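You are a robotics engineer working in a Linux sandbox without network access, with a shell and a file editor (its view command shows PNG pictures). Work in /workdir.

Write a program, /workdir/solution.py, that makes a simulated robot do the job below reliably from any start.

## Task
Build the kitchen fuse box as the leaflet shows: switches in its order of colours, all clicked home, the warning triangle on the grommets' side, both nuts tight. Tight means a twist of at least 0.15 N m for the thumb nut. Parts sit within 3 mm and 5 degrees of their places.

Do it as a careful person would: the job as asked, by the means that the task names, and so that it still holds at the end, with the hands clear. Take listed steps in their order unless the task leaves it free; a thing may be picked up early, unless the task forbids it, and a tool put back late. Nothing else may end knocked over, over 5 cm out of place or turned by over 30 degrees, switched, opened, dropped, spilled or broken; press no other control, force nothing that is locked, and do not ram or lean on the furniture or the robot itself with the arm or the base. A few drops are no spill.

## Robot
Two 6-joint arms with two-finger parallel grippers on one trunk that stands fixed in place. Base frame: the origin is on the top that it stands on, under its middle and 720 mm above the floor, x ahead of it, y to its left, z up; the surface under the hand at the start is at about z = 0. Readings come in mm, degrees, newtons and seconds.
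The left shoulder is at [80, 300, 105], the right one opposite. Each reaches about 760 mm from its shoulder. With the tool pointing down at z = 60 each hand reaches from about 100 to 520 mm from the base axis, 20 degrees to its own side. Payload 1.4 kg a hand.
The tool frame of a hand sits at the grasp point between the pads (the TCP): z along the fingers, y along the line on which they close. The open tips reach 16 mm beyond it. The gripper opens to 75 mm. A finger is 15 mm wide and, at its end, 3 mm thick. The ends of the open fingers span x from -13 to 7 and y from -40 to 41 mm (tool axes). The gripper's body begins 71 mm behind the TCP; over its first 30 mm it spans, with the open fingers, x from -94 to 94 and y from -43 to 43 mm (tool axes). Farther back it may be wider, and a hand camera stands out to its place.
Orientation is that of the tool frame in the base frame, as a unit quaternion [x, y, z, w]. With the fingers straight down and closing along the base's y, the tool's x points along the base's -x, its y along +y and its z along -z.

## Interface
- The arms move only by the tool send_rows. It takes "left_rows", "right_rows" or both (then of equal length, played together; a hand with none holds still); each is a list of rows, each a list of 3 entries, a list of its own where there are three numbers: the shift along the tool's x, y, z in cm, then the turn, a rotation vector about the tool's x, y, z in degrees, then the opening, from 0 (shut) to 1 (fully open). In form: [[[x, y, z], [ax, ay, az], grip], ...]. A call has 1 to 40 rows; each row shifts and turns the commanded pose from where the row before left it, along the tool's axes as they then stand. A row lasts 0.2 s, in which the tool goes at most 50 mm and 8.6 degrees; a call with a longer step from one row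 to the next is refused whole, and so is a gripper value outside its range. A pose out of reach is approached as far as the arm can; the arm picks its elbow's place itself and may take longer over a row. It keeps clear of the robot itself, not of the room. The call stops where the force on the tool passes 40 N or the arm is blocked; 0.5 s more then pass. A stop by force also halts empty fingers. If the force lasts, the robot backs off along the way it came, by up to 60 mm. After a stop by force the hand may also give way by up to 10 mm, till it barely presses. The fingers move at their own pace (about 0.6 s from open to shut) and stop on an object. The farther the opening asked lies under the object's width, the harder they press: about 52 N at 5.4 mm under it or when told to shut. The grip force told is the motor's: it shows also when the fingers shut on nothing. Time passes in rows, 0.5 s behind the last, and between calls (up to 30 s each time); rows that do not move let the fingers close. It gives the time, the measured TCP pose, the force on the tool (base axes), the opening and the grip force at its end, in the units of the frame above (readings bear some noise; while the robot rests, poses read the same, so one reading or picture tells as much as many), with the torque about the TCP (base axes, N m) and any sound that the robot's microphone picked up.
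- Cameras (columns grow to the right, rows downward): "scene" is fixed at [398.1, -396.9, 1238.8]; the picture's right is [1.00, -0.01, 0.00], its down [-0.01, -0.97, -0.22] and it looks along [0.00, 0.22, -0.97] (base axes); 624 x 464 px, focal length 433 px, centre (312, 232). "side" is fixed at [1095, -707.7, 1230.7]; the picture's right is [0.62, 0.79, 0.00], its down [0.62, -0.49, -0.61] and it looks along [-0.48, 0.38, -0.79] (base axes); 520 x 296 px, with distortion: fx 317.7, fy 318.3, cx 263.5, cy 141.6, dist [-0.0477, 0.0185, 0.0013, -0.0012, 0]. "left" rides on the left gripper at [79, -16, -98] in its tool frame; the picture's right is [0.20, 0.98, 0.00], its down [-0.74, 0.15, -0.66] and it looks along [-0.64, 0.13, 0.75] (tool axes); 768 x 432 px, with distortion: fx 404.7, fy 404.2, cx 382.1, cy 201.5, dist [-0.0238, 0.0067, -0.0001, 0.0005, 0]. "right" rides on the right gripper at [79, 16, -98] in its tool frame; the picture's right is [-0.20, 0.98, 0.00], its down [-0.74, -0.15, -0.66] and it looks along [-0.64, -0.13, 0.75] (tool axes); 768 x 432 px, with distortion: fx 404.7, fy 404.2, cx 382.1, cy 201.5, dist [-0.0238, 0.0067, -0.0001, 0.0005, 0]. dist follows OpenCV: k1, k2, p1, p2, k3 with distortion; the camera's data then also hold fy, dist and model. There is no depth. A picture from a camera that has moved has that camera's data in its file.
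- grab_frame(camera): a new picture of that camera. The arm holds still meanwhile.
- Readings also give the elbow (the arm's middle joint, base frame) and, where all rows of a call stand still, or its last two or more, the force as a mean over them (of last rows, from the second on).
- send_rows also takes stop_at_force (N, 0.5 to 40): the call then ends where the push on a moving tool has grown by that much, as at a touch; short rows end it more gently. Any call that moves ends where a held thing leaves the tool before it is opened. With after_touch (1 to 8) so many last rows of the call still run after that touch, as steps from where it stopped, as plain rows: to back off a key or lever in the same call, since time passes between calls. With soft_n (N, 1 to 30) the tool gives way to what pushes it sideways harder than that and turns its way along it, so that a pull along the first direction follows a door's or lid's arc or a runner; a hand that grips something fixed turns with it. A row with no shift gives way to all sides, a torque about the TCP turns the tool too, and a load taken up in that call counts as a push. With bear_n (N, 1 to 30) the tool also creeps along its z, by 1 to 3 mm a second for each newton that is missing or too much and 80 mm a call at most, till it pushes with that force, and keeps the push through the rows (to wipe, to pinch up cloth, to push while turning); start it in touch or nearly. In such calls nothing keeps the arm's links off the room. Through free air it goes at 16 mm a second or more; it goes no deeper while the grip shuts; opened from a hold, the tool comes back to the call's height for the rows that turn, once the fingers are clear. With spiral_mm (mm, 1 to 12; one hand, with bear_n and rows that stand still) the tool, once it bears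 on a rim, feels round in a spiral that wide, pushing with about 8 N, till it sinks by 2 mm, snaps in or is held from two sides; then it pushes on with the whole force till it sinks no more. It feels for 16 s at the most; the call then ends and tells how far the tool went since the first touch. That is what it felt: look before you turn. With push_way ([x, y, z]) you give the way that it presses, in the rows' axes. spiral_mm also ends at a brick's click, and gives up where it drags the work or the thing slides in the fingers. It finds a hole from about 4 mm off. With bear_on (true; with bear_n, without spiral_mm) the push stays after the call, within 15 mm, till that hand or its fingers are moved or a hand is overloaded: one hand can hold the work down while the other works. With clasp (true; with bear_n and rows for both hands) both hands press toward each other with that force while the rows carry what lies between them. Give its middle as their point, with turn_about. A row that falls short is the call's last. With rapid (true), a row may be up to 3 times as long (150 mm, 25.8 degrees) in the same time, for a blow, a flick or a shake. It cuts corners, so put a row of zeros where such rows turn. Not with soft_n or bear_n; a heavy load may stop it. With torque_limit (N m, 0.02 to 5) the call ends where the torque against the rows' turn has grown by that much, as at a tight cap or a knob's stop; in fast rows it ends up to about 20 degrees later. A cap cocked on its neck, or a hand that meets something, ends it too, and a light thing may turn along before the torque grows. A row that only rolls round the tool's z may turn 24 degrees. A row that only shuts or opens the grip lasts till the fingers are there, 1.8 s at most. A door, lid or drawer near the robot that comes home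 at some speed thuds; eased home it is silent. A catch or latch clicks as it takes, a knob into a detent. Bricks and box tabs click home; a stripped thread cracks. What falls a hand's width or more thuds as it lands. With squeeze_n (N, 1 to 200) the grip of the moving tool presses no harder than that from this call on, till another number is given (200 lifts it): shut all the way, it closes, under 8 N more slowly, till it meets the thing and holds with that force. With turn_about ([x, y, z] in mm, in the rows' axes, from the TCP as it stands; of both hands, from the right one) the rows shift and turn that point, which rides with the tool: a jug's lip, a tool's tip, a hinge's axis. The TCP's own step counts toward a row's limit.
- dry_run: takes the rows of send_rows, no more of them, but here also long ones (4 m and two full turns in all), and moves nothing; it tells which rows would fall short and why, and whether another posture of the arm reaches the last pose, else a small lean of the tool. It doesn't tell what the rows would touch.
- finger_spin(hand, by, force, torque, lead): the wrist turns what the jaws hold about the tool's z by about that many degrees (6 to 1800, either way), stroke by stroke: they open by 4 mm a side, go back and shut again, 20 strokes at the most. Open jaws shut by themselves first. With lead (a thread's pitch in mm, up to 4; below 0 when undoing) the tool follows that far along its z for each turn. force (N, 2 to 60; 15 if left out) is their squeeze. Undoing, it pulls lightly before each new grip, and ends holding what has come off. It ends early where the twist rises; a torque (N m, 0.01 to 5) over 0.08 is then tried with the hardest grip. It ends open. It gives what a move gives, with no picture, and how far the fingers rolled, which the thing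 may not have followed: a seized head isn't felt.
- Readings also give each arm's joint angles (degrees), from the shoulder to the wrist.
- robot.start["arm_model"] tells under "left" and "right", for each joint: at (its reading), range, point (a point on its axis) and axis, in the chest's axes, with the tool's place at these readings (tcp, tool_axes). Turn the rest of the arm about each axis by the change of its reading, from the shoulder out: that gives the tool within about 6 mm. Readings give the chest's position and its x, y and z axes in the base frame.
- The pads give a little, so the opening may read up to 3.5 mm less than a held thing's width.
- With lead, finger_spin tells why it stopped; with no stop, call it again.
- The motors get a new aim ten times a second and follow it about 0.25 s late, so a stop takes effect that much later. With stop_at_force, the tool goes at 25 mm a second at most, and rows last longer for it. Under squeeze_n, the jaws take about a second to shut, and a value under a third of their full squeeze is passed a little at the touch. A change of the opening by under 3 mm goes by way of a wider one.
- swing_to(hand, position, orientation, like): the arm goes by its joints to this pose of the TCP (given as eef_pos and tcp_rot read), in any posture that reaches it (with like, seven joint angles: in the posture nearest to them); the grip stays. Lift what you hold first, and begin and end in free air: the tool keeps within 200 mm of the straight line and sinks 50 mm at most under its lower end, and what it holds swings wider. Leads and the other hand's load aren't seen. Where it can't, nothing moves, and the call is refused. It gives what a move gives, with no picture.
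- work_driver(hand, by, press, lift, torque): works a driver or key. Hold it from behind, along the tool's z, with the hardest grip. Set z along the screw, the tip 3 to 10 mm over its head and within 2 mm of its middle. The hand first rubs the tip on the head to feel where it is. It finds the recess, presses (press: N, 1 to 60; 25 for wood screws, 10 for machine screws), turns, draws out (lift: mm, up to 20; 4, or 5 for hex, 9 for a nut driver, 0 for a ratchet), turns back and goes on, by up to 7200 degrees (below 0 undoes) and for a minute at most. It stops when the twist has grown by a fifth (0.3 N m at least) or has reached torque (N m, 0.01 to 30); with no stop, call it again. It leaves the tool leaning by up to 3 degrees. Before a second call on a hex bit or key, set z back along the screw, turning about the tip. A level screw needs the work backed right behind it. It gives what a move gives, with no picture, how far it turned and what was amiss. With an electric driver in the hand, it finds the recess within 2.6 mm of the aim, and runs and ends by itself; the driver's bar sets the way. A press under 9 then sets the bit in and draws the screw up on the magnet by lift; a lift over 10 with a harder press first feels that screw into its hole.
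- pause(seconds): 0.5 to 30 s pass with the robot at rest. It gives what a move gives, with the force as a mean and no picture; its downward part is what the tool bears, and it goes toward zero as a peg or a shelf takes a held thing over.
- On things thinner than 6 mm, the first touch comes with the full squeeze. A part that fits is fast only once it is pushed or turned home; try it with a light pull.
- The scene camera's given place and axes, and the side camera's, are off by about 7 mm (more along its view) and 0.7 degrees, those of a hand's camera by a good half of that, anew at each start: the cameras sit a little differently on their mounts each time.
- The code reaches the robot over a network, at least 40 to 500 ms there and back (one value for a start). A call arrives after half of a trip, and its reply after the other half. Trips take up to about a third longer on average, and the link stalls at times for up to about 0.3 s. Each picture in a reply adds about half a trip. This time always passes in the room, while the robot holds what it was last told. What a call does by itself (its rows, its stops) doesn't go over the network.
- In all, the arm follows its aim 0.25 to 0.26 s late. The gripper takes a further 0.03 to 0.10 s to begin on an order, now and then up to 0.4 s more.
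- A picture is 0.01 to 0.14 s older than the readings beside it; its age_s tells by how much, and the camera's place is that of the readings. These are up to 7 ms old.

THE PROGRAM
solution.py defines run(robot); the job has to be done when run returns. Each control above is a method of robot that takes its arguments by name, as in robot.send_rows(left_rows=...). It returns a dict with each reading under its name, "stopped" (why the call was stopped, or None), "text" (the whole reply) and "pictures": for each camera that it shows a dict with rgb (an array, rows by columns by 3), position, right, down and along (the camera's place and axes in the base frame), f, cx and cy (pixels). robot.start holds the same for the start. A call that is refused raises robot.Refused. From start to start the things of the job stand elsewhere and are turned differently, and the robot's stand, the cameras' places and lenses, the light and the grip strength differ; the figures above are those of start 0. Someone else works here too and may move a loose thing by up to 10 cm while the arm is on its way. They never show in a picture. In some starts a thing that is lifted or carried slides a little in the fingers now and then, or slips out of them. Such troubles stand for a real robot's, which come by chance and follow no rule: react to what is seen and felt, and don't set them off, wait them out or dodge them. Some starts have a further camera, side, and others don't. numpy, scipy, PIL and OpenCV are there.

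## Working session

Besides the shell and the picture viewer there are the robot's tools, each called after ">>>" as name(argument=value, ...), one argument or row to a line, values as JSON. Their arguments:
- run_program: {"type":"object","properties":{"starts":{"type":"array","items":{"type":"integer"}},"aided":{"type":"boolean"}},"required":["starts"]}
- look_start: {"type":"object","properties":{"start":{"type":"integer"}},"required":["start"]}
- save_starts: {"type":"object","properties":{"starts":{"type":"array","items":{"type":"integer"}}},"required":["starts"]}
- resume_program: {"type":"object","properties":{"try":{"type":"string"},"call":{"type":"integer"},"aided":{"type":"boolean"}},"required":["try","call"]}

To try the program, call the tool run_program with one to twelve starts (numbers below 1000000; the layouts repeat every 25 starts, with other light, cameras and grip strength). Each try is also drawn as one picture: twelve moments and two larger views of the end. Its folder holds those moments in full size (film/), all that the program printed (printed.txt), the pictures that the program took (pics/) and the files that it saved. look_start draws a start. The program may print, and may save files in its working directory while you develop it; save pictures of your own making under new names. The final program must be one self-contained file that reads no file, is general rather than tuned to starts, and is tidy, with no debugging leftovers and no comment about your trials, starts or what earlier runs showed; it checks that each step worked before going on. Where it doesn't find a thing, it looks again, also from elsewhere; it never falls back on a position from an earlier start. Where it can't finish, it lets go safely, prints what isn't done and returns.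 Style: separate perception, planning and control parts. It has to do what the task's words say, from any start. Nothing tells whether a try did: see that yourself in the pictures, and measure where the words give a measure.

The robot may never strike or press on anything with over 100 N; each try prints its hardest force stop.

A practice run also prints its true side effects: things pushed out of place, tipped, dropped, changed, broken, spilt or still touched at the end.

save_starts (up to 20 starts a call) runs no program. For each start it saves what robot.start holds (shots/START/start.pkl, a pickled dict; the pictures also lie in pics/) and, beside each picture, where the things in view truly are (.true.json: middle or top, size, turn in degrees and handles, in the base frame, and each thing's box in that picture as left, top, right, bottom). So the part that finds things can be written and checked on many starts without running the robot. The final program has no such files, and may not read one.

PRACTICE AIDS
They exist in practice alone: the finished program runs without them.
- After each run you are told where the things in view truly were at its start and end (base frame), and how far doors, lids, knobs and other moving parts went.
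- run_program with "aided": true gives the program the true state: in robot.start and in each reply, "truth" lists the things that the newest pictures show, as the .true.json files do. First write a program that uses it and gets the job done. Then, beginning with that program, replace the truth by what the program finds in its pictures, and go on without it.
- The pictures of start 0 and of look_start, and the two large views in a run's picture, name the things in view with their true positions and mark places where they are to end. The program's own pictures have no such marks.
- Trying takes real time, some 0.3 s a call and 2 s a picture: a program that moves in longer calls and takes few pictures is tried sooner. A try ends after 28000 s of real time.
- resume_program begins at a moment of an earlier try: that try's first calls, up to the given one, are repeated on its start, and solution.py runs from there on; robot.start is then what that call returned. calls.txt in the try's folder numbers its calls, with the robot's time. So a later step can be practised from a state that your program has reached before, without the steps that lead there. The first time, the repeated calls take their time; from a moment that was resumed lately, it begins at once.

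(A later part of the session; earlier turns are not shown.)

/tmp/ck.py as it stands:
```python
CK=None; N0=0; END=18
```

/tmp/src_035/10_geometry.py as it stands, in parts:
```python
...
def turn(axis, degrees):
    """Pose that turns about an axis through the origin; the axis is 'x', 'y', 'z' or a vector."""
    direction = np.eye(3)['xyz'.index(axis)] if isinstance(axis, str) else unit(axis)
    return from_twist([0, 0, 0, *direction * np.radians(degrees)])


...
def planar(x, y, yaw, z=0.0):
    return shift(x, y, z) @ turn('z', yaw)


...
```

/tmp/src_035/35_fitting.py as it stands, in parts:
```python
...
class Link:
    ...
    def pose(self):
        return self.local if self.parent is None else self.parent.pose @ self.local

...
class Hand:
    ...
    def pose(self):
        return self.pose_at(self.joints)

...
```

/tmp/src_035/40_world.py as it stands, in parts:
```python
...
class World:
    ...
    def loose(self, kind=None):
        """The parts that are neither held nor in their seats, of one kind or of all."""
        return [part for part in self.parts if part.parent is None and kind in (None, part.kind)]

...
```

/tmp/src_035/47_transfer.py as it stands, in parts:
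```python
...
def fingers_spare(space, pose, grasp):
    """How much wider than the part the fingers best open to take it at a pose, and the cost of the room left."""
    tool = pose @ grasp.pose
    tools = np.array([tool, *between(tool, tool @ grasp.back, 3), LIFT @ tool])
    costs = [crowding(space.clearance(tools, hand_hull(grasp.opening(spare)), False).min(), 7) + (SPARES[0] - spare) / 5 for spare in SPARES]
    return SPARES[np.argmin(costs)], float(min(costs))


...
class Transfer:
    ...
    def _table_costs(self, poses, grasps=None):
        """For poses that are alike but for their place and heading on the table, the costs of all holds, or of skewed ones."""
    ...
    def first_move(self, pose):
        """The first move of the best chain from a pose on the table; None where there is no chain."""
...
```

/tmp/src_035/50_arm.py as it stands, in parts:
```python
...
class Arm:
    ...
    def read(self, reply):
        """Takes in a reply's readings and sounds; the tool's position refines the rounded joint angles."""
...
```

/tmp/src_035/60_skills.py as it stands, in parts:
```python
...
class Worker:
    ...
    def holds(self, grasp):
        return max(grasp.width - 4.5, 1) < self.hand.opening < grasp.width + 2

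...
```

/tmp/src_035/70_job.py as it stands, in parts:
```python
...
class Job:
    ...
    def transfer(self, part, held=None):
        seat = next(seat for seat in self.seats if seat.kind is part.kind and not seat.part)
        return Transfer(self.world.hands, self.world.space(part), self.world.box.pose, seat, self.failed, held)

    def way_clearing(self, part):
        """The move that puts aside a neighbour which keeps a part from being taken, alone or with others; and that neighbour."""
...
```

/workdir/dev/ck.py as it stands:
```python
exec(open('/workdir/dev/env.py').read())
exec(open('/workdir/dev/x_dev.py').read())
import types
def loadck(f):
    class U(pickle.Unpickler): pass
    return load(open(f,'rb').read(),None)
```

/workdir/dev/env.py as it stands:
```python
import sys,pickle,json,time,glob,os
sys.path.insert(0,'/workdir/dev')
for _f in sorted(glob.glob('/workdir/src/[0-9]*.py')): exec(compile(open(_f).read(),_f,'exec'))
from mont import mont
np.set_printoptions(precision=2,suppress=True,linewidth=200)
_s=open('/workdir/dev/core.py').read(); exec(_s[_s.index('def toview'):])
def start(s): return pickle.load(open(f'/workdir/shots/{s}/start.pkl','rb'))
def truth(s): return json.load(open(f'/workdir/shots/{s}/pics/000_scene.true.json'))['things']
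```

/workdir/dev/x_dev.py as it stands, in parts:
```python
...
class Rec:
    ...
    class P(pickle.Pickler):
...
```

```bash
cd /workdir; export OMP_NUM_THREADS=1 OPENBLAS_NUM_THREADS=1; python3 - <<'E'
import glob,re,collections,numpy as np
S=collections.defaultdict(list); P=collections.defaultdict(list)
for f in sorted(glob.glob('runs/03[024]_*/trace.txt')):
    for l in open(f):
        if '=== seat' in l: name=' '.join(l.split('=== seat')[1].split('wall')[0].split()[1:])
        if 'SEATED' in l: S[name].append([float(x) for x in l.split('[')[-1].split(']')[0].split()])
        m=re.search(r'push (\d+) .* off \[(.*?)\]',l)
        if m: P[name,int(m[1])>4].append(float(m[2].split()[2]))
for k,v in S.items():
    v=np.array(v); print(k,len(v),'lat',np.sort(np.linalg.norm(v[:,:2],axis=1))[-3:].round(1),'z',np.sort(v[:,2])[:3],'push4',np.sort(P[k,False])[:3],'push8+',np.sort(P[k,True])[:3])
E
cat > /tmp/b112.py <<'E'
exec(open('/workdir/dev/ck.py').read())
def show(m):
    if not m: return None
    g=m.grasp; return f"{m.hand.side} {m.way} cost {m.cost:.1f} play {g.play:.0f} slant {g.slant:.0f} width {g.width} to {m.target[:3,3].round()}"
job=loadck(glob.glob('/workdir/runs/032_start37/ck_0_*')[0]); w=job.world; print(len(w.fences))
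p=w.loose(job.seats[0].kind)[0]; k=p.kind
for name,rest in (('side',k.rests[1]),('other side',turn('z',180)@k.rests[1]),('upside down',k.rests[2])):
    p.local=planar(287,446,-163)@rest; t0=time.time()
    t=job.transfer(p); c=t._table_costs(p.pose[None])[0]; print(name,'start holds',np.isfinite(c).sum(),'with room',sum(np.isfinite(fingers_spare(t.space,p.pose,t.holds[i][1])[1]) for i in np.flatnonzero(np.isfinite(c))))
    print([(t.holds[i][0].side,t.holds[i][1].width,round(t.holds[i][1].slant)) for i in np.flatnonzero(np.isfinite(c)) if np.isfinite(fingers_spare(t.space,p.pose,t.holds[i][1])[1])])
    m=t.first_move(p.pose); print(show(m),len(t.places),time.time()-t0)
    if not m:
        try: m,o=job.way_clearing(p); print('ASIDE',o.kind.name,show(m))
        except Trouble: print('FAIL',time.time()-t0)
E
python3 /tmp/b112.py
```

```text
blue neutral bar 34 lat [2.1 2.5 3. ] z [-1.4  -1.15 -0.99] push4 [-0.75 -0.65 -0.61] push8+ [-3.21 -2.48 -2.46]
green earth bar 34 lat [1.4 2.3 2.3] z [-1.23 -1.19 -0.94] push4 [-1.26 -0.86 -0.71] push8+ [-3.26 -2.84 -2.78]
cable grommet 68 lat [1.1 1.2 1.2] z [-1.27 -1.22 -1.15] push4 [-1.7  -1.66 -1.42] push8+ [-3.36 -2.77 -2.09]
red main switch 35 lat [1.4 1.8 2.5] z [-1.03 -0.9  -0.66] push4 [-0.64 -0.47 -0.16] push8+ [-3.96 -2.46 -2.16]
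surge protector base 36 lat [2.1 2.3 2.5] z [-0.44 -0.42 -0.41] push4 [-1.1  -0.64 -0.46] push8+ [-4.77 -4.58 -2.92]
black leakage switch 35 lat [2.7 2.8 2.9] z [-0.9  -0.78 -0.78] push4 [-1.43 -0.55 -0.48] push8+ [-3.05 -3.01 -2.79]
purple breaker 33 lat [1.3 1.4 1.4] z [-0.6  -0.57 -0.49] push4 [-0.32 -0.15  0.11] push8+ [-2.51 -1.96 -1.82]
blue breaker 33 lat [1.4 1.4 2.1] z [-0.64 -0.62 -0.61] push4 [-0.02  0.08  0.11] push8+ [-1.81 -1.5  -1.5 ]
yellow breaker 33 lat [1.9 2.  2.3] z [-0.8  -0.75 -0.56] push4 [-0.5   0.06  0.07] push8+ [-3.43 -2.7  -1.92]
orange breaker 32 lat [1.3 1.3 2.2] z [-0.62 -0.55 -0.54] push4 [-0.35 -0.3  -0.07] push8+ [-1.69 -1.61 -1.42]
green breaker 32 lat [1.3 1.3 2. ] z [-0.79 -0.6  -0.58] push4 [-0.69 -0.52 -0.45] push8+ [-2.7  -1.89 -1.75]
busbar comb 31 lat [2.3 2.6 2.8] z [-0.47 -0.19 -0.02] push4 [-2.06 -1.91 -1.33] push8+ [-3.49 -2.56 -2.46]
surge cartridge 31 lat [1.  1.  1.1] z [0.05 0.17 0.26] push4 [4.73 4.84 4.86] push8+ [-3.82 -1.13 -0.96]
fuse box cover 31 lat [2.3 2.3 2.5] z [0.09 0.13 0.17] push4 [-0.35 -0.15 -0.13] push8+ [-3.19 -1.06 -1.04]
thumb nut 62 lat [2.5 3.  5. ] z [3.93 4.44 4.46] push4 [4.23 4.8  5.02] push8+ []
clear window 31 lat [2.1 2.1 5.8] z [1.12 1.13 1.36] push4 [-2.19  0.21  0.73] push8+ [-7.08 -4.32 -3.91]
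40
side start holds 21 with room 2
[('left', 60, 78), ('left', 22.2, 90)]
None 712 2.2690322399139404
FAIL 6.31358528137207
other side start holds 20 with room 2
[('left', 60, 102), ('left', 22.2, 90)]
None 699 2.0740485191345215
FAIL 4.176082372665405
upside down start holds 21 with room 3
[('left', 14, 158), ('left', 14, 169), ('left', 60, 169)]
None 718 1.4323973655700684
FAIL 3.484394073486328
```

```bash
cd /workdir; wc -l src/*.py; cat src/25_kit.py; cat /tmp/b112.py
```

```text
    16 src/00_head.py
   234 src/10_geometry.py
    82 src/15_kinematics.py
   205 src/20_models.py
   209 src/25_kit.py
   306 src/30_views.py
   289 src/35_fitting.py
   194 src/40_world.py
   370 src/42_search.py
   170 src/45_space.py
    37 src/46_looking.py
   269 src/47_transfer.py
   182 src/50_arm.py
   344 src/60_skills.py
   253 src/70_job.py
  3160 total

# ======================================================================================================
# The kit: kinds of parts, how they can be held, and their seats in the leaflet's order
# ======================================================================================================

PITCHES = (0, 11, -11, 22, -22, 33, -33, 45, -45, 55, -55, 66, -66, 78, -78, 90, -90,
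           102, -102, 114, -114, 125, -125, 135, -135, 147, -147, 158, -158, 169, -169, 180)


class Grasp:
    """A pose of the tool in a part's frame, with the part's width there and a cost: the lower, the surer.

    A weak grasp lies too far from the part's middle to lift it, but will do to drag it. The way back frees the fingers.
    """

    def __init__(self, pose, width, cost=0.0, weak=False, back=shift(z=-20)):
        self.pose, self.width, self.cost, self.weak, self.back = pose, width, cost, weak, back
        self.square, self.play = self, 0.0

    def skewed(self, roll, yaw, lie):
        """The same grasp begun askew, wider and high enough over the table, on a part at a pose: it turns square as the fingers shut."""
        grasp = Grasp(self.pose @ about(PAD, turn('x', roll) @ turn('z', yaw)), self.width, self.cost, self.weak, self.back)
        grasp.square, grasp.play = self, 0.4 * (abs(roll) + abs(yaw))
        grasp.pose = shift(*lie[2, :3] * np.clip(2.5 - grasp.headroom(lie, 13), 0, 6)) @ grasp.pose
        return grasp

    def headroom(self, lie, spare):
        """How high the open hand stays over the table, with the part at a pose."""
        hull, tool = hand_hull(self.opening(spare)), lie @ self.pose
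        return (hull[:, :3] @ tool[2, :3] + tool[2, 3] - hull[:, 3]).min()

    @property
    def slant(self):
        """Degrees between the fingers and the part's own way down."""
        return float(np.degrees(np.arccos(np.clip(-self.pose[2, 2], -1, 1))))

    def opening(self, spare):
        return min(self.width + self.play + spare, FULL_OPENING)


def pinches(axis, width, spots, cost=0.0, pitches=PITCHES, weak=False):
    """Grasps that close along an axis with the pads on the spots, from both sides and pitched about that axis."""
    facing = {'x': turn('z', 90), 'y': np.eye(4), 'z': turn('x', 90)}[axis]
    return [Grasp(shift(*spot) @ facing @ turn('z', yaw) @ turn('y', -pitch) @ DOWN @ shift(*-PAD), width, cost, weak)
            for spot in spots for yaw in (0, 180) for pitch in pitches]


class Kind:
    """A kind of part. It may lie on the table turned by any of the tumbles, and looks the same turned by the twins.

    The key is the colour by which it is spotted, and the par is a score that its fits seldom fall under.
    A kind with a holder does not stand steadily without it. The weight is in newtons.
    """

    def __init__(self, name, shape, key, par, grasps, tumbles=(), twins=(0,), count=1, holder=None, weight=0.1):
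        self.name, self.shape, self.key, self.par, self.count, self.holder, self.weight = name, shape, key, par, count, holder, weight
        self.twins = [turn('z', angle) for angle in twins]
        self.rests = [self._resting(np.eye(4))] + [self._resting(turn(*tumble)) for tumble in tumbles]
        self.steady = self.rests[1:] if holder else self.rests
        self.lies = [rest @ twin for rest in self.rests for twin in self.twins[:2]]
        self._grasps = grasps
        keyed = np.vstack([solid.corners for solid in shape.solids if (solid.colour == key).all()])
        self.key_point, self.key_area = (keyed.min(0) + keyed.max(0)) / 2, np.sort(np.ptp(keyed, axis=0))[1:].prod()
        self.family = 'dark' if max(key) < 100 else 'pale' if min(key) > 170 else 'bright'

    def laid(self, pose):
        """The pose at rest on the table that is nearest to a pose."""
        rest = max(self.lies, key=lambda rest: rest[2, :3] @ pose[2, :3])
        return planar(*apply(pose, self.shape.middle)[:2], yaw_of(pose @ inverse(rest))) @ rest

    def leanings(self):
        """Evenly spread ways in which the part may lean on other things, with its lowest corner on the table."""
        return [self._resting(turn('x', tilt) @ turn('z', angle)) for tilt, step in ((0, 360), (18, 45), (42, 30), (68, 22.5), (90, 22.5), (110, 22.5))
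                for angle in np.arange(0, 360 / len(self.twins), step)]

    def _resting(self, rotation):
        middle, corners = apply(rotation, self.shape.middle), apply(rotation, self.shape.corners)
        return shift(-middle[0], -middle[1], -corners[:, 2].min()) @ rotation

    def room(self, pose, opening):
        """How far the hand is from the part, with the tool at a pose in the part's frame."""
        hull = hand_hull(opening)
        return (self.shape.distance(apply(pose, hull[:, :3])) - hull[:, 3]).min()

    def grasps(self):
        """The grasps, raised a little where they graze the part or the table, that leave enough of both pads on the part."""
        pad = np.array([(x, 0, z) for z in np.arange(15, -6, -1) for x in np.arange(6, np.interp(z, *FINGER.T[:2]), -1)])
        kept = []
        for grasp in self._grasps:
            downward = [rest for rest in self.lies if (rest @ grasp.pose)[2, 2] < -0.38]
            if not downward:
                continue
            pose, hull = grasp.pose, hand_hull(grasp.opening(5))
            for rest in downward:
                height = (apply(rest @ pose, hull[:, :3])[:, 2] - hull[:, 3]).min()
                if -3.5 < height < 1.5:
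                    pose = shift(*rest[2, :3] * (1.5 - height)) @ pose
            raised = (shift(z=rise) @ pose for rise in np.arange(0, 5, 0.7))
            pose = next((higher for higher in raised if self.room(higher, grasp.opening(5)) > 1.4), None)
            if pose is None:
                continue
            area = min((self.shape.distance(apply(pose, pad + [0, y, 0])) < 0).sum() for y in both(grasp.width / 2 - 1))
            if area > (3 if grasp.cost > 1 else 25):
                back = next(shift(z=-z) for z in range(20, 120, 6) if self.room(pose @ shift(z=-z), grasp.width / 2) > 7 or z > 110)
                kept.append(Grasp(pose, grasp.width, grasp.cost + 60 / max(area, 25), grasp.weak, back))
        return kept


class Seat:
    """Where a part of a kind belongs in the box, and the offsets from there by which it comes in, farthest first.

    The part goes home in one of three ways: 'click', 'slide' or 'screw'. The spot is where it may be pressed on.
    A part that stops higher above its seat than the catch has missed its way.
    """

    def __init__(self, kind, pose, entry, way, spot, catch=3.2):
        self.kind, self.pose, self.way, self.spot, self.catch = kind, pose, way, np.array(spot, float), catch
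        self.entry = [shift(*offset) for offset in entry]
        self.part, self.home = None, False

    def miss(self, pose):
        """The twist, in the box's axes, by which a part at a pose in the box is off this seat."""
        twists = [to_twist(shift(*-self.pose[:3, 3]) @ pose @ inverse(twin)) for twin in self.kind.twins]
        return min(twists, key=lambda twist: np.linalg.norm(twist[3:])) * [1, 1, 1, 1, 1, self.way != 'screw']

    def takes(self, pose, across, up, angle):
        """Whether a part at a pose in the box is off this seat by less than these bounds."""
        miss = self.miss(pose)
        return np.linalg.norm(miss[:2]) < across and miss[2] < up and np.degrees(np.linalg.norm(miss[3:])) < angle


def module_grasps(poles, top):
    sideways = pinches('x', 18 * poles - 0.6, [(0, 10, 62), (0, 0, 40)] if top > 60 else [(0, 0, 38)], 0.5, PITCHES[:13])
    return sideways + pinches('z', SHOULDER, [(0, y, SHOULDER / 2) for y in both(34)], 0.8)


def switch_kind(name, colour, poles):
    nose = pinches('y', 45, [(x, 0, z) for x in (0, -2.5, 2.5) for z in (68, 63)], 0, PITCHES[:21])
    return Kind(name, switch_shape(colour, poles), colour, 1.35, nose + module_grasps(poles, NOSE_TOP), [('y', 90), ('y', -90)], weight=0.6 * poles)


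def surge_base_kind():
    clips = pinches('y', 45.4, [(x, 0, 54) for x in (0, -2.5, 2.5)], 0, PITCHES[:21])
    return Kind('surge protector base', surge_base_shape(), WHITE, 1.45, clips + module_grasps(1, 57), [('y', 90), ('y', -90)], weight=0.4)


def bar_kind(name, colour):
    grasps = pinches('y', 14, [(0, 0, 12)]) + pinches('y', 14, [(x, 0, 12) for x in both(20)], 0.7, PITCHES[:9])
    grasps += pinches('x', 60, [(0, 0, 10)], 0.5) + pinches('z', 22.2, [(0, 0, 11.1)], 0.8)
    return Kind(name, bar_shape(colour), colour, 1.15, grasps, [('x', 90), ('x', 180)], (0, 180))


def grommet_kind():
    grasps = pinches('y', 12.9, [(0, 0, 13)]) + pinches('x', 31.8, [(0, 0, 13)], 0.5) + pinches('z', 20.3, [(0, 0, 10.15)], 0.8)
    return Kind('cable grommet', grommet_shape(), BLACK, 1.35, grasps, [('x', 90), ('y', 90)], (0, 180), 2)


def comb_kind():
    grasps = pinches('x', 19.6, [(0, 0, 20.5), (0, 0, 22.5)], 0, PITCHES[:23] + (51, -51, 58, -58))
    grasps += pinches('y', 9.6, [(0, 0, 20.5)], 0, PITCHES[:9]) + pinches('z', 13.5, [(x, 0, 6.75) for x in (-45, -27, 27, 45)], 1.5)
    holder = Kind('comb holder', holder_shape(), SHADOW, 1.35, [], [], (0, 180))
    return Kind('busbar comb', comb_shape(), SLATE, 1.22, grasps, [('x', 90)], (0, 180), holder=holder)


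def cartridge_kind():
    grasps = pinches('y', 38, [(x, 0, z) for x in (0, -2, 2) for z in (21, 19)], 0, PITCHES[:7])
    grasps += pinches('y', 38, [(0, 0, 15)]) + pinches('x', 17, [(0, 0, 15)], 0.5) + pinches('z', 24, [(0, 0, 12)], 0.8)
    return Kind('surge cartridge', cartridge_shape(), TEAL, 1.4, grasps, [('y', 90), ('x', 90), ('x', 180)], (0, 180))


def cover_kind():
    grasps = [grasp for x in (0, -25, 25, -50, 50) for grasp in pinches('y', 54.4, [(x, 0, 60)], (x / 30) ** 2, PITCHES[:11])]
    grasps += pinches('x', 3.4, [(x, 0, 60) for x in both(91.9)], 0, PITCHES[:11], True)
    grasps += pinches('y', 54.4, [(x, 0, 60) for x in both(84)], 0, PITCHES[:11], True)
    return Kind('fuse box cover', cover_shape(), YELLOW, 1.35, grasps, weight=2.0)


def nut_kind():
    grasps = [Grasp(turn('z', angle) @ grasp.pose, grasp.width)
              for angle in range(0, 180, 20) for grasp in pinches('y', 24.4, [(0, 0, 10.4)], 0, PITCHES[:11])]
    return Kind('thumb nut', nut_shape(), BLACK, 1.3, grasps, [], range(0, 360, 20), 2)


def window_kind():
    grasps = pinches('y', 10.2, [(0, 0, 13)], 0, PITCHES[:11]) + pinches('x', 38.4, [(0, 0, 13)], 0.5, PITCHES[:11])
    grasps += pinches('y', 54.2, [(x, 0, 6) for x in both(70)], 0, PITCHES[:11], True)
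    return Kind('clear window', window_shape(), GREY, 1.6, grasps, [], (0, 180))


def leaflet_seats():
    """The seats of all parts, in the order of the leaflet's steps."""
    bars = bar_kind('blue neutral bar', DEEP_BLUE), bar_kind('green earth bar', DEEP_GREEN)
    seats = [Seat(kind, shift(*pocket, FLOOR + 1), [(0, 0, 22), (0, 0, 10)], 'click', (0, 0, 22.2)) for kind, pocket in zip(bars, POCKETS)]
    grommet, nut = grommet_kind(), nut_kind()
    seats += [Seat(grommet, shift(*notch, FLOOR + 1), [(0, 0, 34), (0, 0, 25)], 'slide', (0, 0, 20.3)) for notch in NOTCHES]
    row = [switch_kind('red main switch', RED, 2), surge_base_kind(), switch_kind('black leakage switch', BLACK, 2)]
    row += [switch_kind(name + ' breaker', colour, 1) for name, colour in
            (('purple', PURPLE), ('blue', BLUE), ('yellow', YELLOW), ('orange', ORANGE), ('green', GREEN))]
    for kind, x in zip(row, (-72, -45, -18, 9, 27, 45, 63, 81)):
        entry = [(10, 0, 39), (0, 0, 32)] if x > 70 else [(10, 0, 31 if x > 60 else 21), (0, 0, 9)]
        seats.append(Seat(kind, shift(x, 0, RAIL), entry, 'click', (0, 0, SHOULDER) if kind is row[1] else (0, 10, NOSE_TOP)))
    seats.append(Seat(comb_kind(), shift(36, SOCKET_Y, RAIL + SHOULDER - 8.8), [(0, -6, 24), (0, 0, 13)], 'slide', (0, 0, 25.6)))
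    seats.append(Seat(cartridge_kind(), shift(-45, 0, RAIL + SHOULDER), [(0, 0, 38), (0, 0, 28)], 'click', (0, 0, 24), 7.5))
    seats.append(Seat(cover_kind(), shift(z=WALL_TOP), [(0, 0, 72), (0, 0, 22)], 'slide', (0, -42, COVER_TOP)))
    seats += [Seat(nut, shift(*stud, WALL_TOP + COVER_TOP), [(0, 0, 22), (0, 0, 16)], 'screw', (0, 0, NUT_HEIGHT), 9.5) for stud in STUDS]
    seats.append(Seat(window_kind(), shift(z=WALL_TOP + COLLAR_TOP - 4.5), [(0, 0, 18), (0, 0, 9)], 'click', (0, 0, 17.5)))
    return seats
exec(open('/workdir/dev/ck.py').read())
def show(m):
    if not m: return None
    g=m.grasp; return f"{m.hand.side} {m.way} cost {m.cost:.1f} play {g.play:.0f} slant {g.slant:.0f} width {g.width} to {m.target[:3,3].round()}"
job=loadck(glob.glob('/workdir/runs/032_start37/ck_0_*')[0]); w=job.world; print(len(w.fences))
p=w.loose(job.seats[0].kind)[0]; k=p.kind
for name,rest in (('side',k.rests[1]),('other side',turn('z',180)@k.rests[1]),('upside down',k.rests[2])):
    p.local=planar(287,446,-163)@rest; t0=time.time()
    t=job.transfer(p); c=t._table_costs(p.pose[None])[0]; print(name,'start holds',np.isfinite(c).sum(),'with room',sum(np.isfinite(fingers_spare(t.space,p.pose,t.holds[i][1])[1]) for i in np.flatnonzero(np.isfinite(c))))
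    print([(t.holds[i][0].side,t.holds[i][1].width,round(t.holds[i][1].slant)) for i in np.flatnonzero(np.isfinite(c)) if np.isfinite(fingers_spare(t.space,p.pose,t.holds[i][1])[1])])
    m=t.first_move(p.pose); print(show(m),len(t.places),time.time()-t0)
    if not m:
        try: m,o=job.way_clearing(p); print('ASIDE',o.kind.name,show(m))
        except Trouble: print('FAIL',time.time()-t0)
```

```bash
cd /workdir; cat src/47_transfer.py
```

```text
# ======================================================================================================
# Planning: which hand takes a part how, and where it is set down on its way
# ======================================================================================================

LIFT = shift(z=10)
SPARES = (13, 7)
LOOSE = 5
NUT_OPENING = 38
STROKE_STEP = 8
SKEWS = [skew for skew in itertools.product((0, 12, -12, 22, -22, 30, -30), (0, 22, -22)) if any(skew)]


class Move:
    """One hand brings a part with one grasp to a target: its seat (in the box's frame) or a place on the table."""

    def __init__(self, kind, hand, grasp, way, target, cost):
        self.kind, self.hand, self.grasp, self.way, self.target, self.cost = kind, hand, grasp, way, target, cost


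def cheapest(moves):
    return min(filter(None, moves), key=lambda move: move.cost, default=None)


def crowding(room, wanted):
    """Cost of having less room than wanted; inf with next to none."""
    return np.where(room > 0.4, 3 * (np.maximum(wanted - room, 0) / wanted) ** 2, np.inf)


def between(start, end, count):
    """Poses on the straight way from one pose to another, the end among them."""
    rotation = to_twist(inverse(start) @ end) * [0, 0, 0, 1, 1, 1]
    return np.array([shift(*(end - start)[:3, 3] * share) @ start @ from_twist(rotation * share) for share in np.linspace(0, 1, count + 1)[1:]])


def skin_balls(shape, pose=np.eye(4)):
    return np.pad(apply(pose, shape.skin), ((0, 0), (0, 1)))


def fingers_spare(space, pose, grasp):
    """How much wider than the part the fingers best open to take it at a pose, and the cost of the room left."""
    tool = pose @ grasp.pose
    tools = np.array([tool, *between(tool, tool @ grasp.back, 3), LIFT @ tool])
    costs = [crowding(space.clearance(tools, hand_hull(grasp.opening(spare)), False).min(), 7) + (SPARES[0] - spare) / 5 for spare in SPARES]
    return SPARES[np.argmin(costs)], float(min(costs))


def seat_room(space, seat, tool, width):
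    """The least room of the fingers on the last stretch into a seat, where the tool has the given pose, and as they let go."""
    tools = np.array([shift(z=rise) @ tool for rise in np.linspace(0, seat.entry[-1][2, 3], 4)])
    return min(space.clearance(tools, hand_hull(opening), False).min() for opening in (width - 2, width + LOOSE))


class Transfer:
    """Finds the cheapest chain of moves that brings a part to its seat.

    The graph's nodes are holds (a hand and a grasp) and places on the table; room is checked only along chains tried.
    Holds and places like those of moves that have failed cost more. The held grasp is one that a hand has already.
    """

    RELAY = 7.0
    AWKWARD = 24.0

    def __init__(self, hands, space, box, seat, failed=(), held=None):
        self.hands, self.space, self.box, self.seat, self.kind = hands, space, box, seat, seat.kind
        self.failed, self.held = [move for move in failed if move.kind is self.kind], held
        self.grasps = self.kind.grasps + ([held] if held else [])
        self.holds = [(hand, grasp) for hand in hands for grasp in self.grasps]
        self.tools = np.array([grasp.pose for grasp in self.grasps])
        self.own = np.array([grasp.cost + sum(2 + (move.grasp.square is grasp) for move in self.failed
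                                              if move.hand is hand and gap(move.grasp.square.pose, grasp.pose)[1] < 25) for hand, grasp in self.holds])
        self.lifting = self.own + [np.inf if grasp.weak or grasp is held else 0 for _, grasp in self.holds]
        self.seated = [seat.pose @ twin for twin in self.kind.twins]
        self.at_seat = np.array([self._seat_costs(pose) for pose in self.seated])
        if seat.way == 'screw':
            self.at_seat += 12 * np.minimum(self.at_seat / 6, 1).mean(0) - 4
        self.places, self.at_places = [], np.zeros((0, len(self.holds)))
        self.checked = set()

    def _strain(self, grasps, variants, usable):
        """For each hand and grasp the worst strain over variants of the tool poses, which are arrays ending in grasps by 4 by 4."""
        costs = []
        for hand in self.hands:
            cost = np.where(np.broadcast_to(usable, variants[0].shape[:-2]), 0.0, np.inf)
            openings = np.broadcast_to([grasp.opening(SPARES[0]) for grasp in grasps], cost.shape)
            for poses in variants:
                alive = np.isfinite(cost)
                cost[alive] = np.maximum(cost[alive], strain(hand, poses[alive], openings[alive]))
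            costs.append(cost)
        return np.concatenate(costs, -1)

    def _seat_costs(self, pose):
        variants = [self.box @ offset @ pose @ self.tools for offset in (np.eye(4), self.seat.entry[-1])]
        slants = np.array([grasp.slant for grasp in self.grasps])
        penalty = (slants / (30 if self.seat.way == 'screw' else 60)) ** 2
        return self._strain(self.grasps, variants, slants < 62) + np.tile(penalty, len(self.hands))

    def _table_costs(self, poses, grasps=None):
        """For poses that are alike but for their place and heading on the table, the costs of all holds, or of skewed ones."""
        grasps = grasps or self.grasps
        tools, backs = poses[:, None] @ np.array([grasp.pose for grasp in grasps]), np.array([grasp.back for grasp in grasps])
        heights = np.array([grasp.headroom(poses[0], SPARES[0]) for grasp in grasps])
        slants = np.degrees(np.arccos(np.clip(-tools[0, :, 2, 2], -1, 1)))
        extra = crowding(heights, 2.5) + (slants / 50) ** 2
        return self._strain(grasps, [tools, tools @ backs, LIFT @ tools], np.isfinite(extra)) + np.tile(extra, len(self.hands))

    def _add_places(self, poses, limit):
        """Adds up to so many of the poses as places, where the part has room."""
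        poses = poses[np.random.default_rng(0).permutation(len(poses))[:4 * limit]]
        room = self.space.clearance(poses, skin_balls(self.kind.shape), False)
        chosen = np.flatnonzero(room > 9)[:limit]
        if len(chosen):
            extra = (Space.FAR - room[chosen]) / 20 + sum(4 * (np.linalg.norm((poses[chosen] - move.target)[:, :2, 3], axis=1) < 45)
                                                          for move in self.failed if move.way != 'seat')
            self.places += list(poses[chosen])
            self.at_places = np.vstack([self.at_places, self._table_costs(poses[chosen]) + extra[:, None]])

    def _add_free_places(self, rests):
        """Places between the arms and in open ground before each, at a number of headings."""
        spots = np.array([(x, y, 0) for x in range(140, 441, 50) for y in range(-560, 561, 40)], float)
        reach = np.min([np.linalg.norm(spots - hand.model.base, axis=1) for hand in self.hands], 0)
        room = self.space.clearance(np.array([shift(*spot) for spot in spots]), np.array([[0, 0, 5, 25.0]]), False)
        shared, open_ground = (room > 0) & (np.abs(spots[:, 1]) < 130), (room >= Space.FAR) & (spots[:, 1] % 80 == 0)
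        spots = spots[(shared | open_ground) & (reach > 150) & (reach < 430) & (np.abs(spots[:, 1] - self.box[1, 3]) < 520)]
        for rest in rests:
            self._add_places(np.array([planar(x, y, yaw) @ rest for x, y, _ in spots for yaw in range(0, 360, 30)]), 300)

    def first_move(self, pose):
        """The first move of the best chain from a pose on the table; None where there is no chain."""
        at_start = self._table_costs(pose[None])[0]
        direct = self._search(pose, at_start + self.lifting, 0)
        if direct and direct.cost < self.RELAY + 3:
            return direct
        upright = pose[2, 2] > 0.9 and self.kind.steady[0] is self.kind.rests[0]
        self._add_free_places(self.kind.steady[:1] if upright else self.kind.steady)
        move = self._search(pose, at_start + self.lifting, 3)
        if move is None or move.cost > self.AWKWARD:
            move = cheapest([move] + [self._skewed(pose, skew, 0) for skew in SKEWS])
        return move or self._drag(pose, at_start + self.own)

    def onward_move(self, hand):
        """Where the hand that has the held grasp should set the part down."""
        self._add_free_places(self.kind.steady)
        return self._search(None, np.array([0 if hold == (hand, self.held) else np.inf for hold in self.holds]), 3, 1)

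    def aside_move(self, pose, away_from):
        """A move to a free place well away from a point."""
        self._add_free_places([rest for rest in self.kind.steady if rest[2, :3] @ pose[2, :3] > 0.9])
        far = np.linalg.norm(np.array(self.places)[:, :2, 3] - away_from[:2], axis=1) > 260
        self.at_places[~far] = np.inf
        move = self._search(pose, self._table_costs(pose[None])[0] + self.lifting, 3, 1)
        return move or cheapest(self._skewed(pose, skew, 1) for skew in SKEWS)

    def _skewed(self, pose, skew, least):
        """The first move of the best chain that begins with a skewed grasp; the part must not turn far into the table."""
        grasps = [grasp.skewed(*skew, pose) for grasp in self.grasps]
        costs = self._table_costs(pose[None], grasps)[0].reshape(len(self.hands), -1)
        for index in np.flatnonzero(np.isfinite(costs).any(0)):
            grasp = grasps[index]
            lowest = apply(pose @ grasp.pose @ inverse(grasp.square.pose), self.kind.shape.corners)[:, 2].min()
            fitting = lowest > -5 and self.kind.room(grasp.pose, grasp.opening(SPARES[-1])) > 1.5
            costs[:, index] += 4 + grasp.play / 3 if fitting else np.inf
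        return self._search(pose, costs.ravel() + self.lifting, 3, least, starts=grasps)

    def _drag(self, pose, at_start):
        """A short slide over the table to a place from which a chain goes on."""
        first = len(self.places)
        steps = [planar(x, y, 0) @ about(pose[:3, 3], turn('z', yaw)) @ pose for yaw in (0, -25, 25, -50, 50)
                 for x, y in itertools.product(range(-150, 151, 30), repeat=2)]
        self._add_places(np.array(steps), 400)
        balls = skin_balls(self.kind.shape)
        least = min(5, self.space.clearance(pose[None], balls, False)[0] - 1)
        barred = np.zeros(self.at_places.shape)
        barred[:first] = np.inf
        barred[first:] += np.array([[sum(gap(pose, place)) / 60] for place in self.places[first:]]).reshape(-1, 1)
        for _ in range(300):
            move = self._search(pose, at_start, 3, 1, barred)
            if move is None:
                return None
            index, hold = next(i for i, place in enumerate(self.places) if place is move.target), self.holds.index((move.hand, move.grasp))
            poses = between(pose, move.target, 16)
            tools = poses @ move.grasp.pose
            if self.space.clearance(poses, balls, False).min() < least:
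                barred[index] = np.inf
            elif self.space.clearance(tools, hand_hull(move.grasp.width), False).min() < 2 or np.isinf(strain(move.hand, tools, move.grasp.width)).any():
                barred[index, hold] = np.inf
            else:
                return Move(self.kind, move.hand, move.grasp, 'drag', move.target, move.cost)
        return None

    def _search(self, pose, at_start, most, least=0, first_leg=0.0, starts=None):
        """The first move of the cheapest chain with so many stops at most and least.

        first_leg adds to the first stop's costs, and starts are the grasps as they are begun at the start.
        """
        count, at_start, started, starts = len(self.tools), at_start.copy(), set(), starts or self.grasps
        for _ in range(3000):
            total, links = self._cheapest(at_start, most if self.places else 0, least, first_leg)
            if not links:
                return None
            fresh = [link for link in links if (*link[:2], link[2] % count) not in self.checked | started]
            if not fresh:
                (_, _, hold), (where, index, _) = links[:2]
                target = (self.seated if where == 'seat' else self.places)[index]
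                return Move(self.kind, self.holds[hold][0], starts[hold % count], where, target, total)
            where, index, hold = fresh[0]
            (started if where == 'start' else self.checked).add((where, index, hold % count))
            grasp, alike = self.holds[hold][1], slice(hold % count, None, count)
            if where == 'seat':
                room = seat_room(self.space, self.seat, self.box @ self.seated[index] @ grasp.pose, grasp.width)
                self.at_seat[index, alike] += crowding(room, 3)
            elif where == 'place':
                self.at_places[index, alike] += fingers_spare(self.space, self.places[index], grasp)[1]
            elif pose is not None:
                at_start[alike] += fingers_spare(self.space, pose, starts[hold % count])[1]
        return None

    def _cheapest(self, at_start, most, least, first_leg):
        """Total cost and links (where, index, hold) of the cheapest chain; no links where there is none."""
        onward = self.at_seat.min(0)
        totals, steps = [at_start + onward + (np.inf if least else 0)], []
        for stops in range(most):
            if min(total.min() for total in totals) < (stops + 1) * self.RELAY:
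                break
            usable = np.flatnonzero(np.isfinite(onward + self.lifting))
            if not len(usable):
                break
            taking = self.at_places[:, usable] + (onward + self.lifting)[usable]
            leaving = self.at_places + taking.min(1, keepdims=True) + self.RELAY
            steps.append((leaving, usable[taking.argmin(1)]))
            onward = leaving.min(0)
            totals.append(at_start + ((leaving + first_leg).min(0) if np.ndim(first_leg) else onward))
        stops, hold = np.unravel_index(np.argmin(totals), np.shape(totals))
        if np.isinf(totals[stops][hold]):
            return np.inf, []
        total, links = float(totals[stops][hold]), [('start', 0, hold)]
        for leaving, taken in steps[:stops][::-1]:
            place = (leaving[:, hold] + (first_leg[:, hold] if np.ndim(first_leg) and len(links) == 1 else 0)).argmin()
            links += [('place', place, hold), ('place', place, taken[place])]
            hold = taken[place]
        return total, links + [('seat', self.at_seat[:, hold].argmin(), hold)]


def pressing_attitude(hand, space, spot):
    """The best turn of the shut hand for pressing down on a spot; None where it cannot get there."""
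    attitudes = ATTITUDES[ATTITUDES[:, 2, 2] < -0.75]
    tools = shift(*spot) @ attitudes @ shift(*-FINGERTIP)
    costs = np.maximum(strain(hand, shift(z=-8) @ tools, 0), strain(hand, shift(z=20) @ tools, 0)) + 30 * (1 + attitudes[:, 2, 2])
    order = np.argsort(costs)[:60]
    costs = costs[order] + crowding(space.clearance(shift(z=4) @ tools[order], hand_hull(0)), 4)
    return attitudes[order[costs.argmin()]] if np.isfinite(costs.min()) else None


def stroke(hand, space, nut, grip):
    """Poses of the tool along the longest clockwise sweep about a nut's axis for which it has reach and room.

    The grip is the tool's pose in the nut's frame.
    """
    poses = np.array([nut @ turn('z', -angle) @ grip for angle in range(0, 360, STROKE_STEP)])
    free = np.isfinite(strain(hand, poses, NUT_OPENING) + strain(hand, shift(z=12) @ poses, NUT_OPENING))
    free &= space.clearance(shift(z=3) @ poses, hand_hull(NUT_OPENING)) > 1
    lengths = [np.argmin(np.roll(free, -first)) for first in range(len(poses))]
    return np.roll(poses, -np.argmax(lengths), 0)[:max(lengths)]


def turning_hold(hands, space, kind, nut):
    """The hand and the grasp with the longest and most upright strokes on a nut at a pose."""
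    holds = [(hand, grasp) for hand in hands for grasp in kind.grasps if grasp.pose[1, 1] > 0.999]
    return max(holds, key=lambda hold: len(stroke(hold[0], space, nut, hold[1].pose)) / (1 + (hold[1].slant / 20) ** 2))
```

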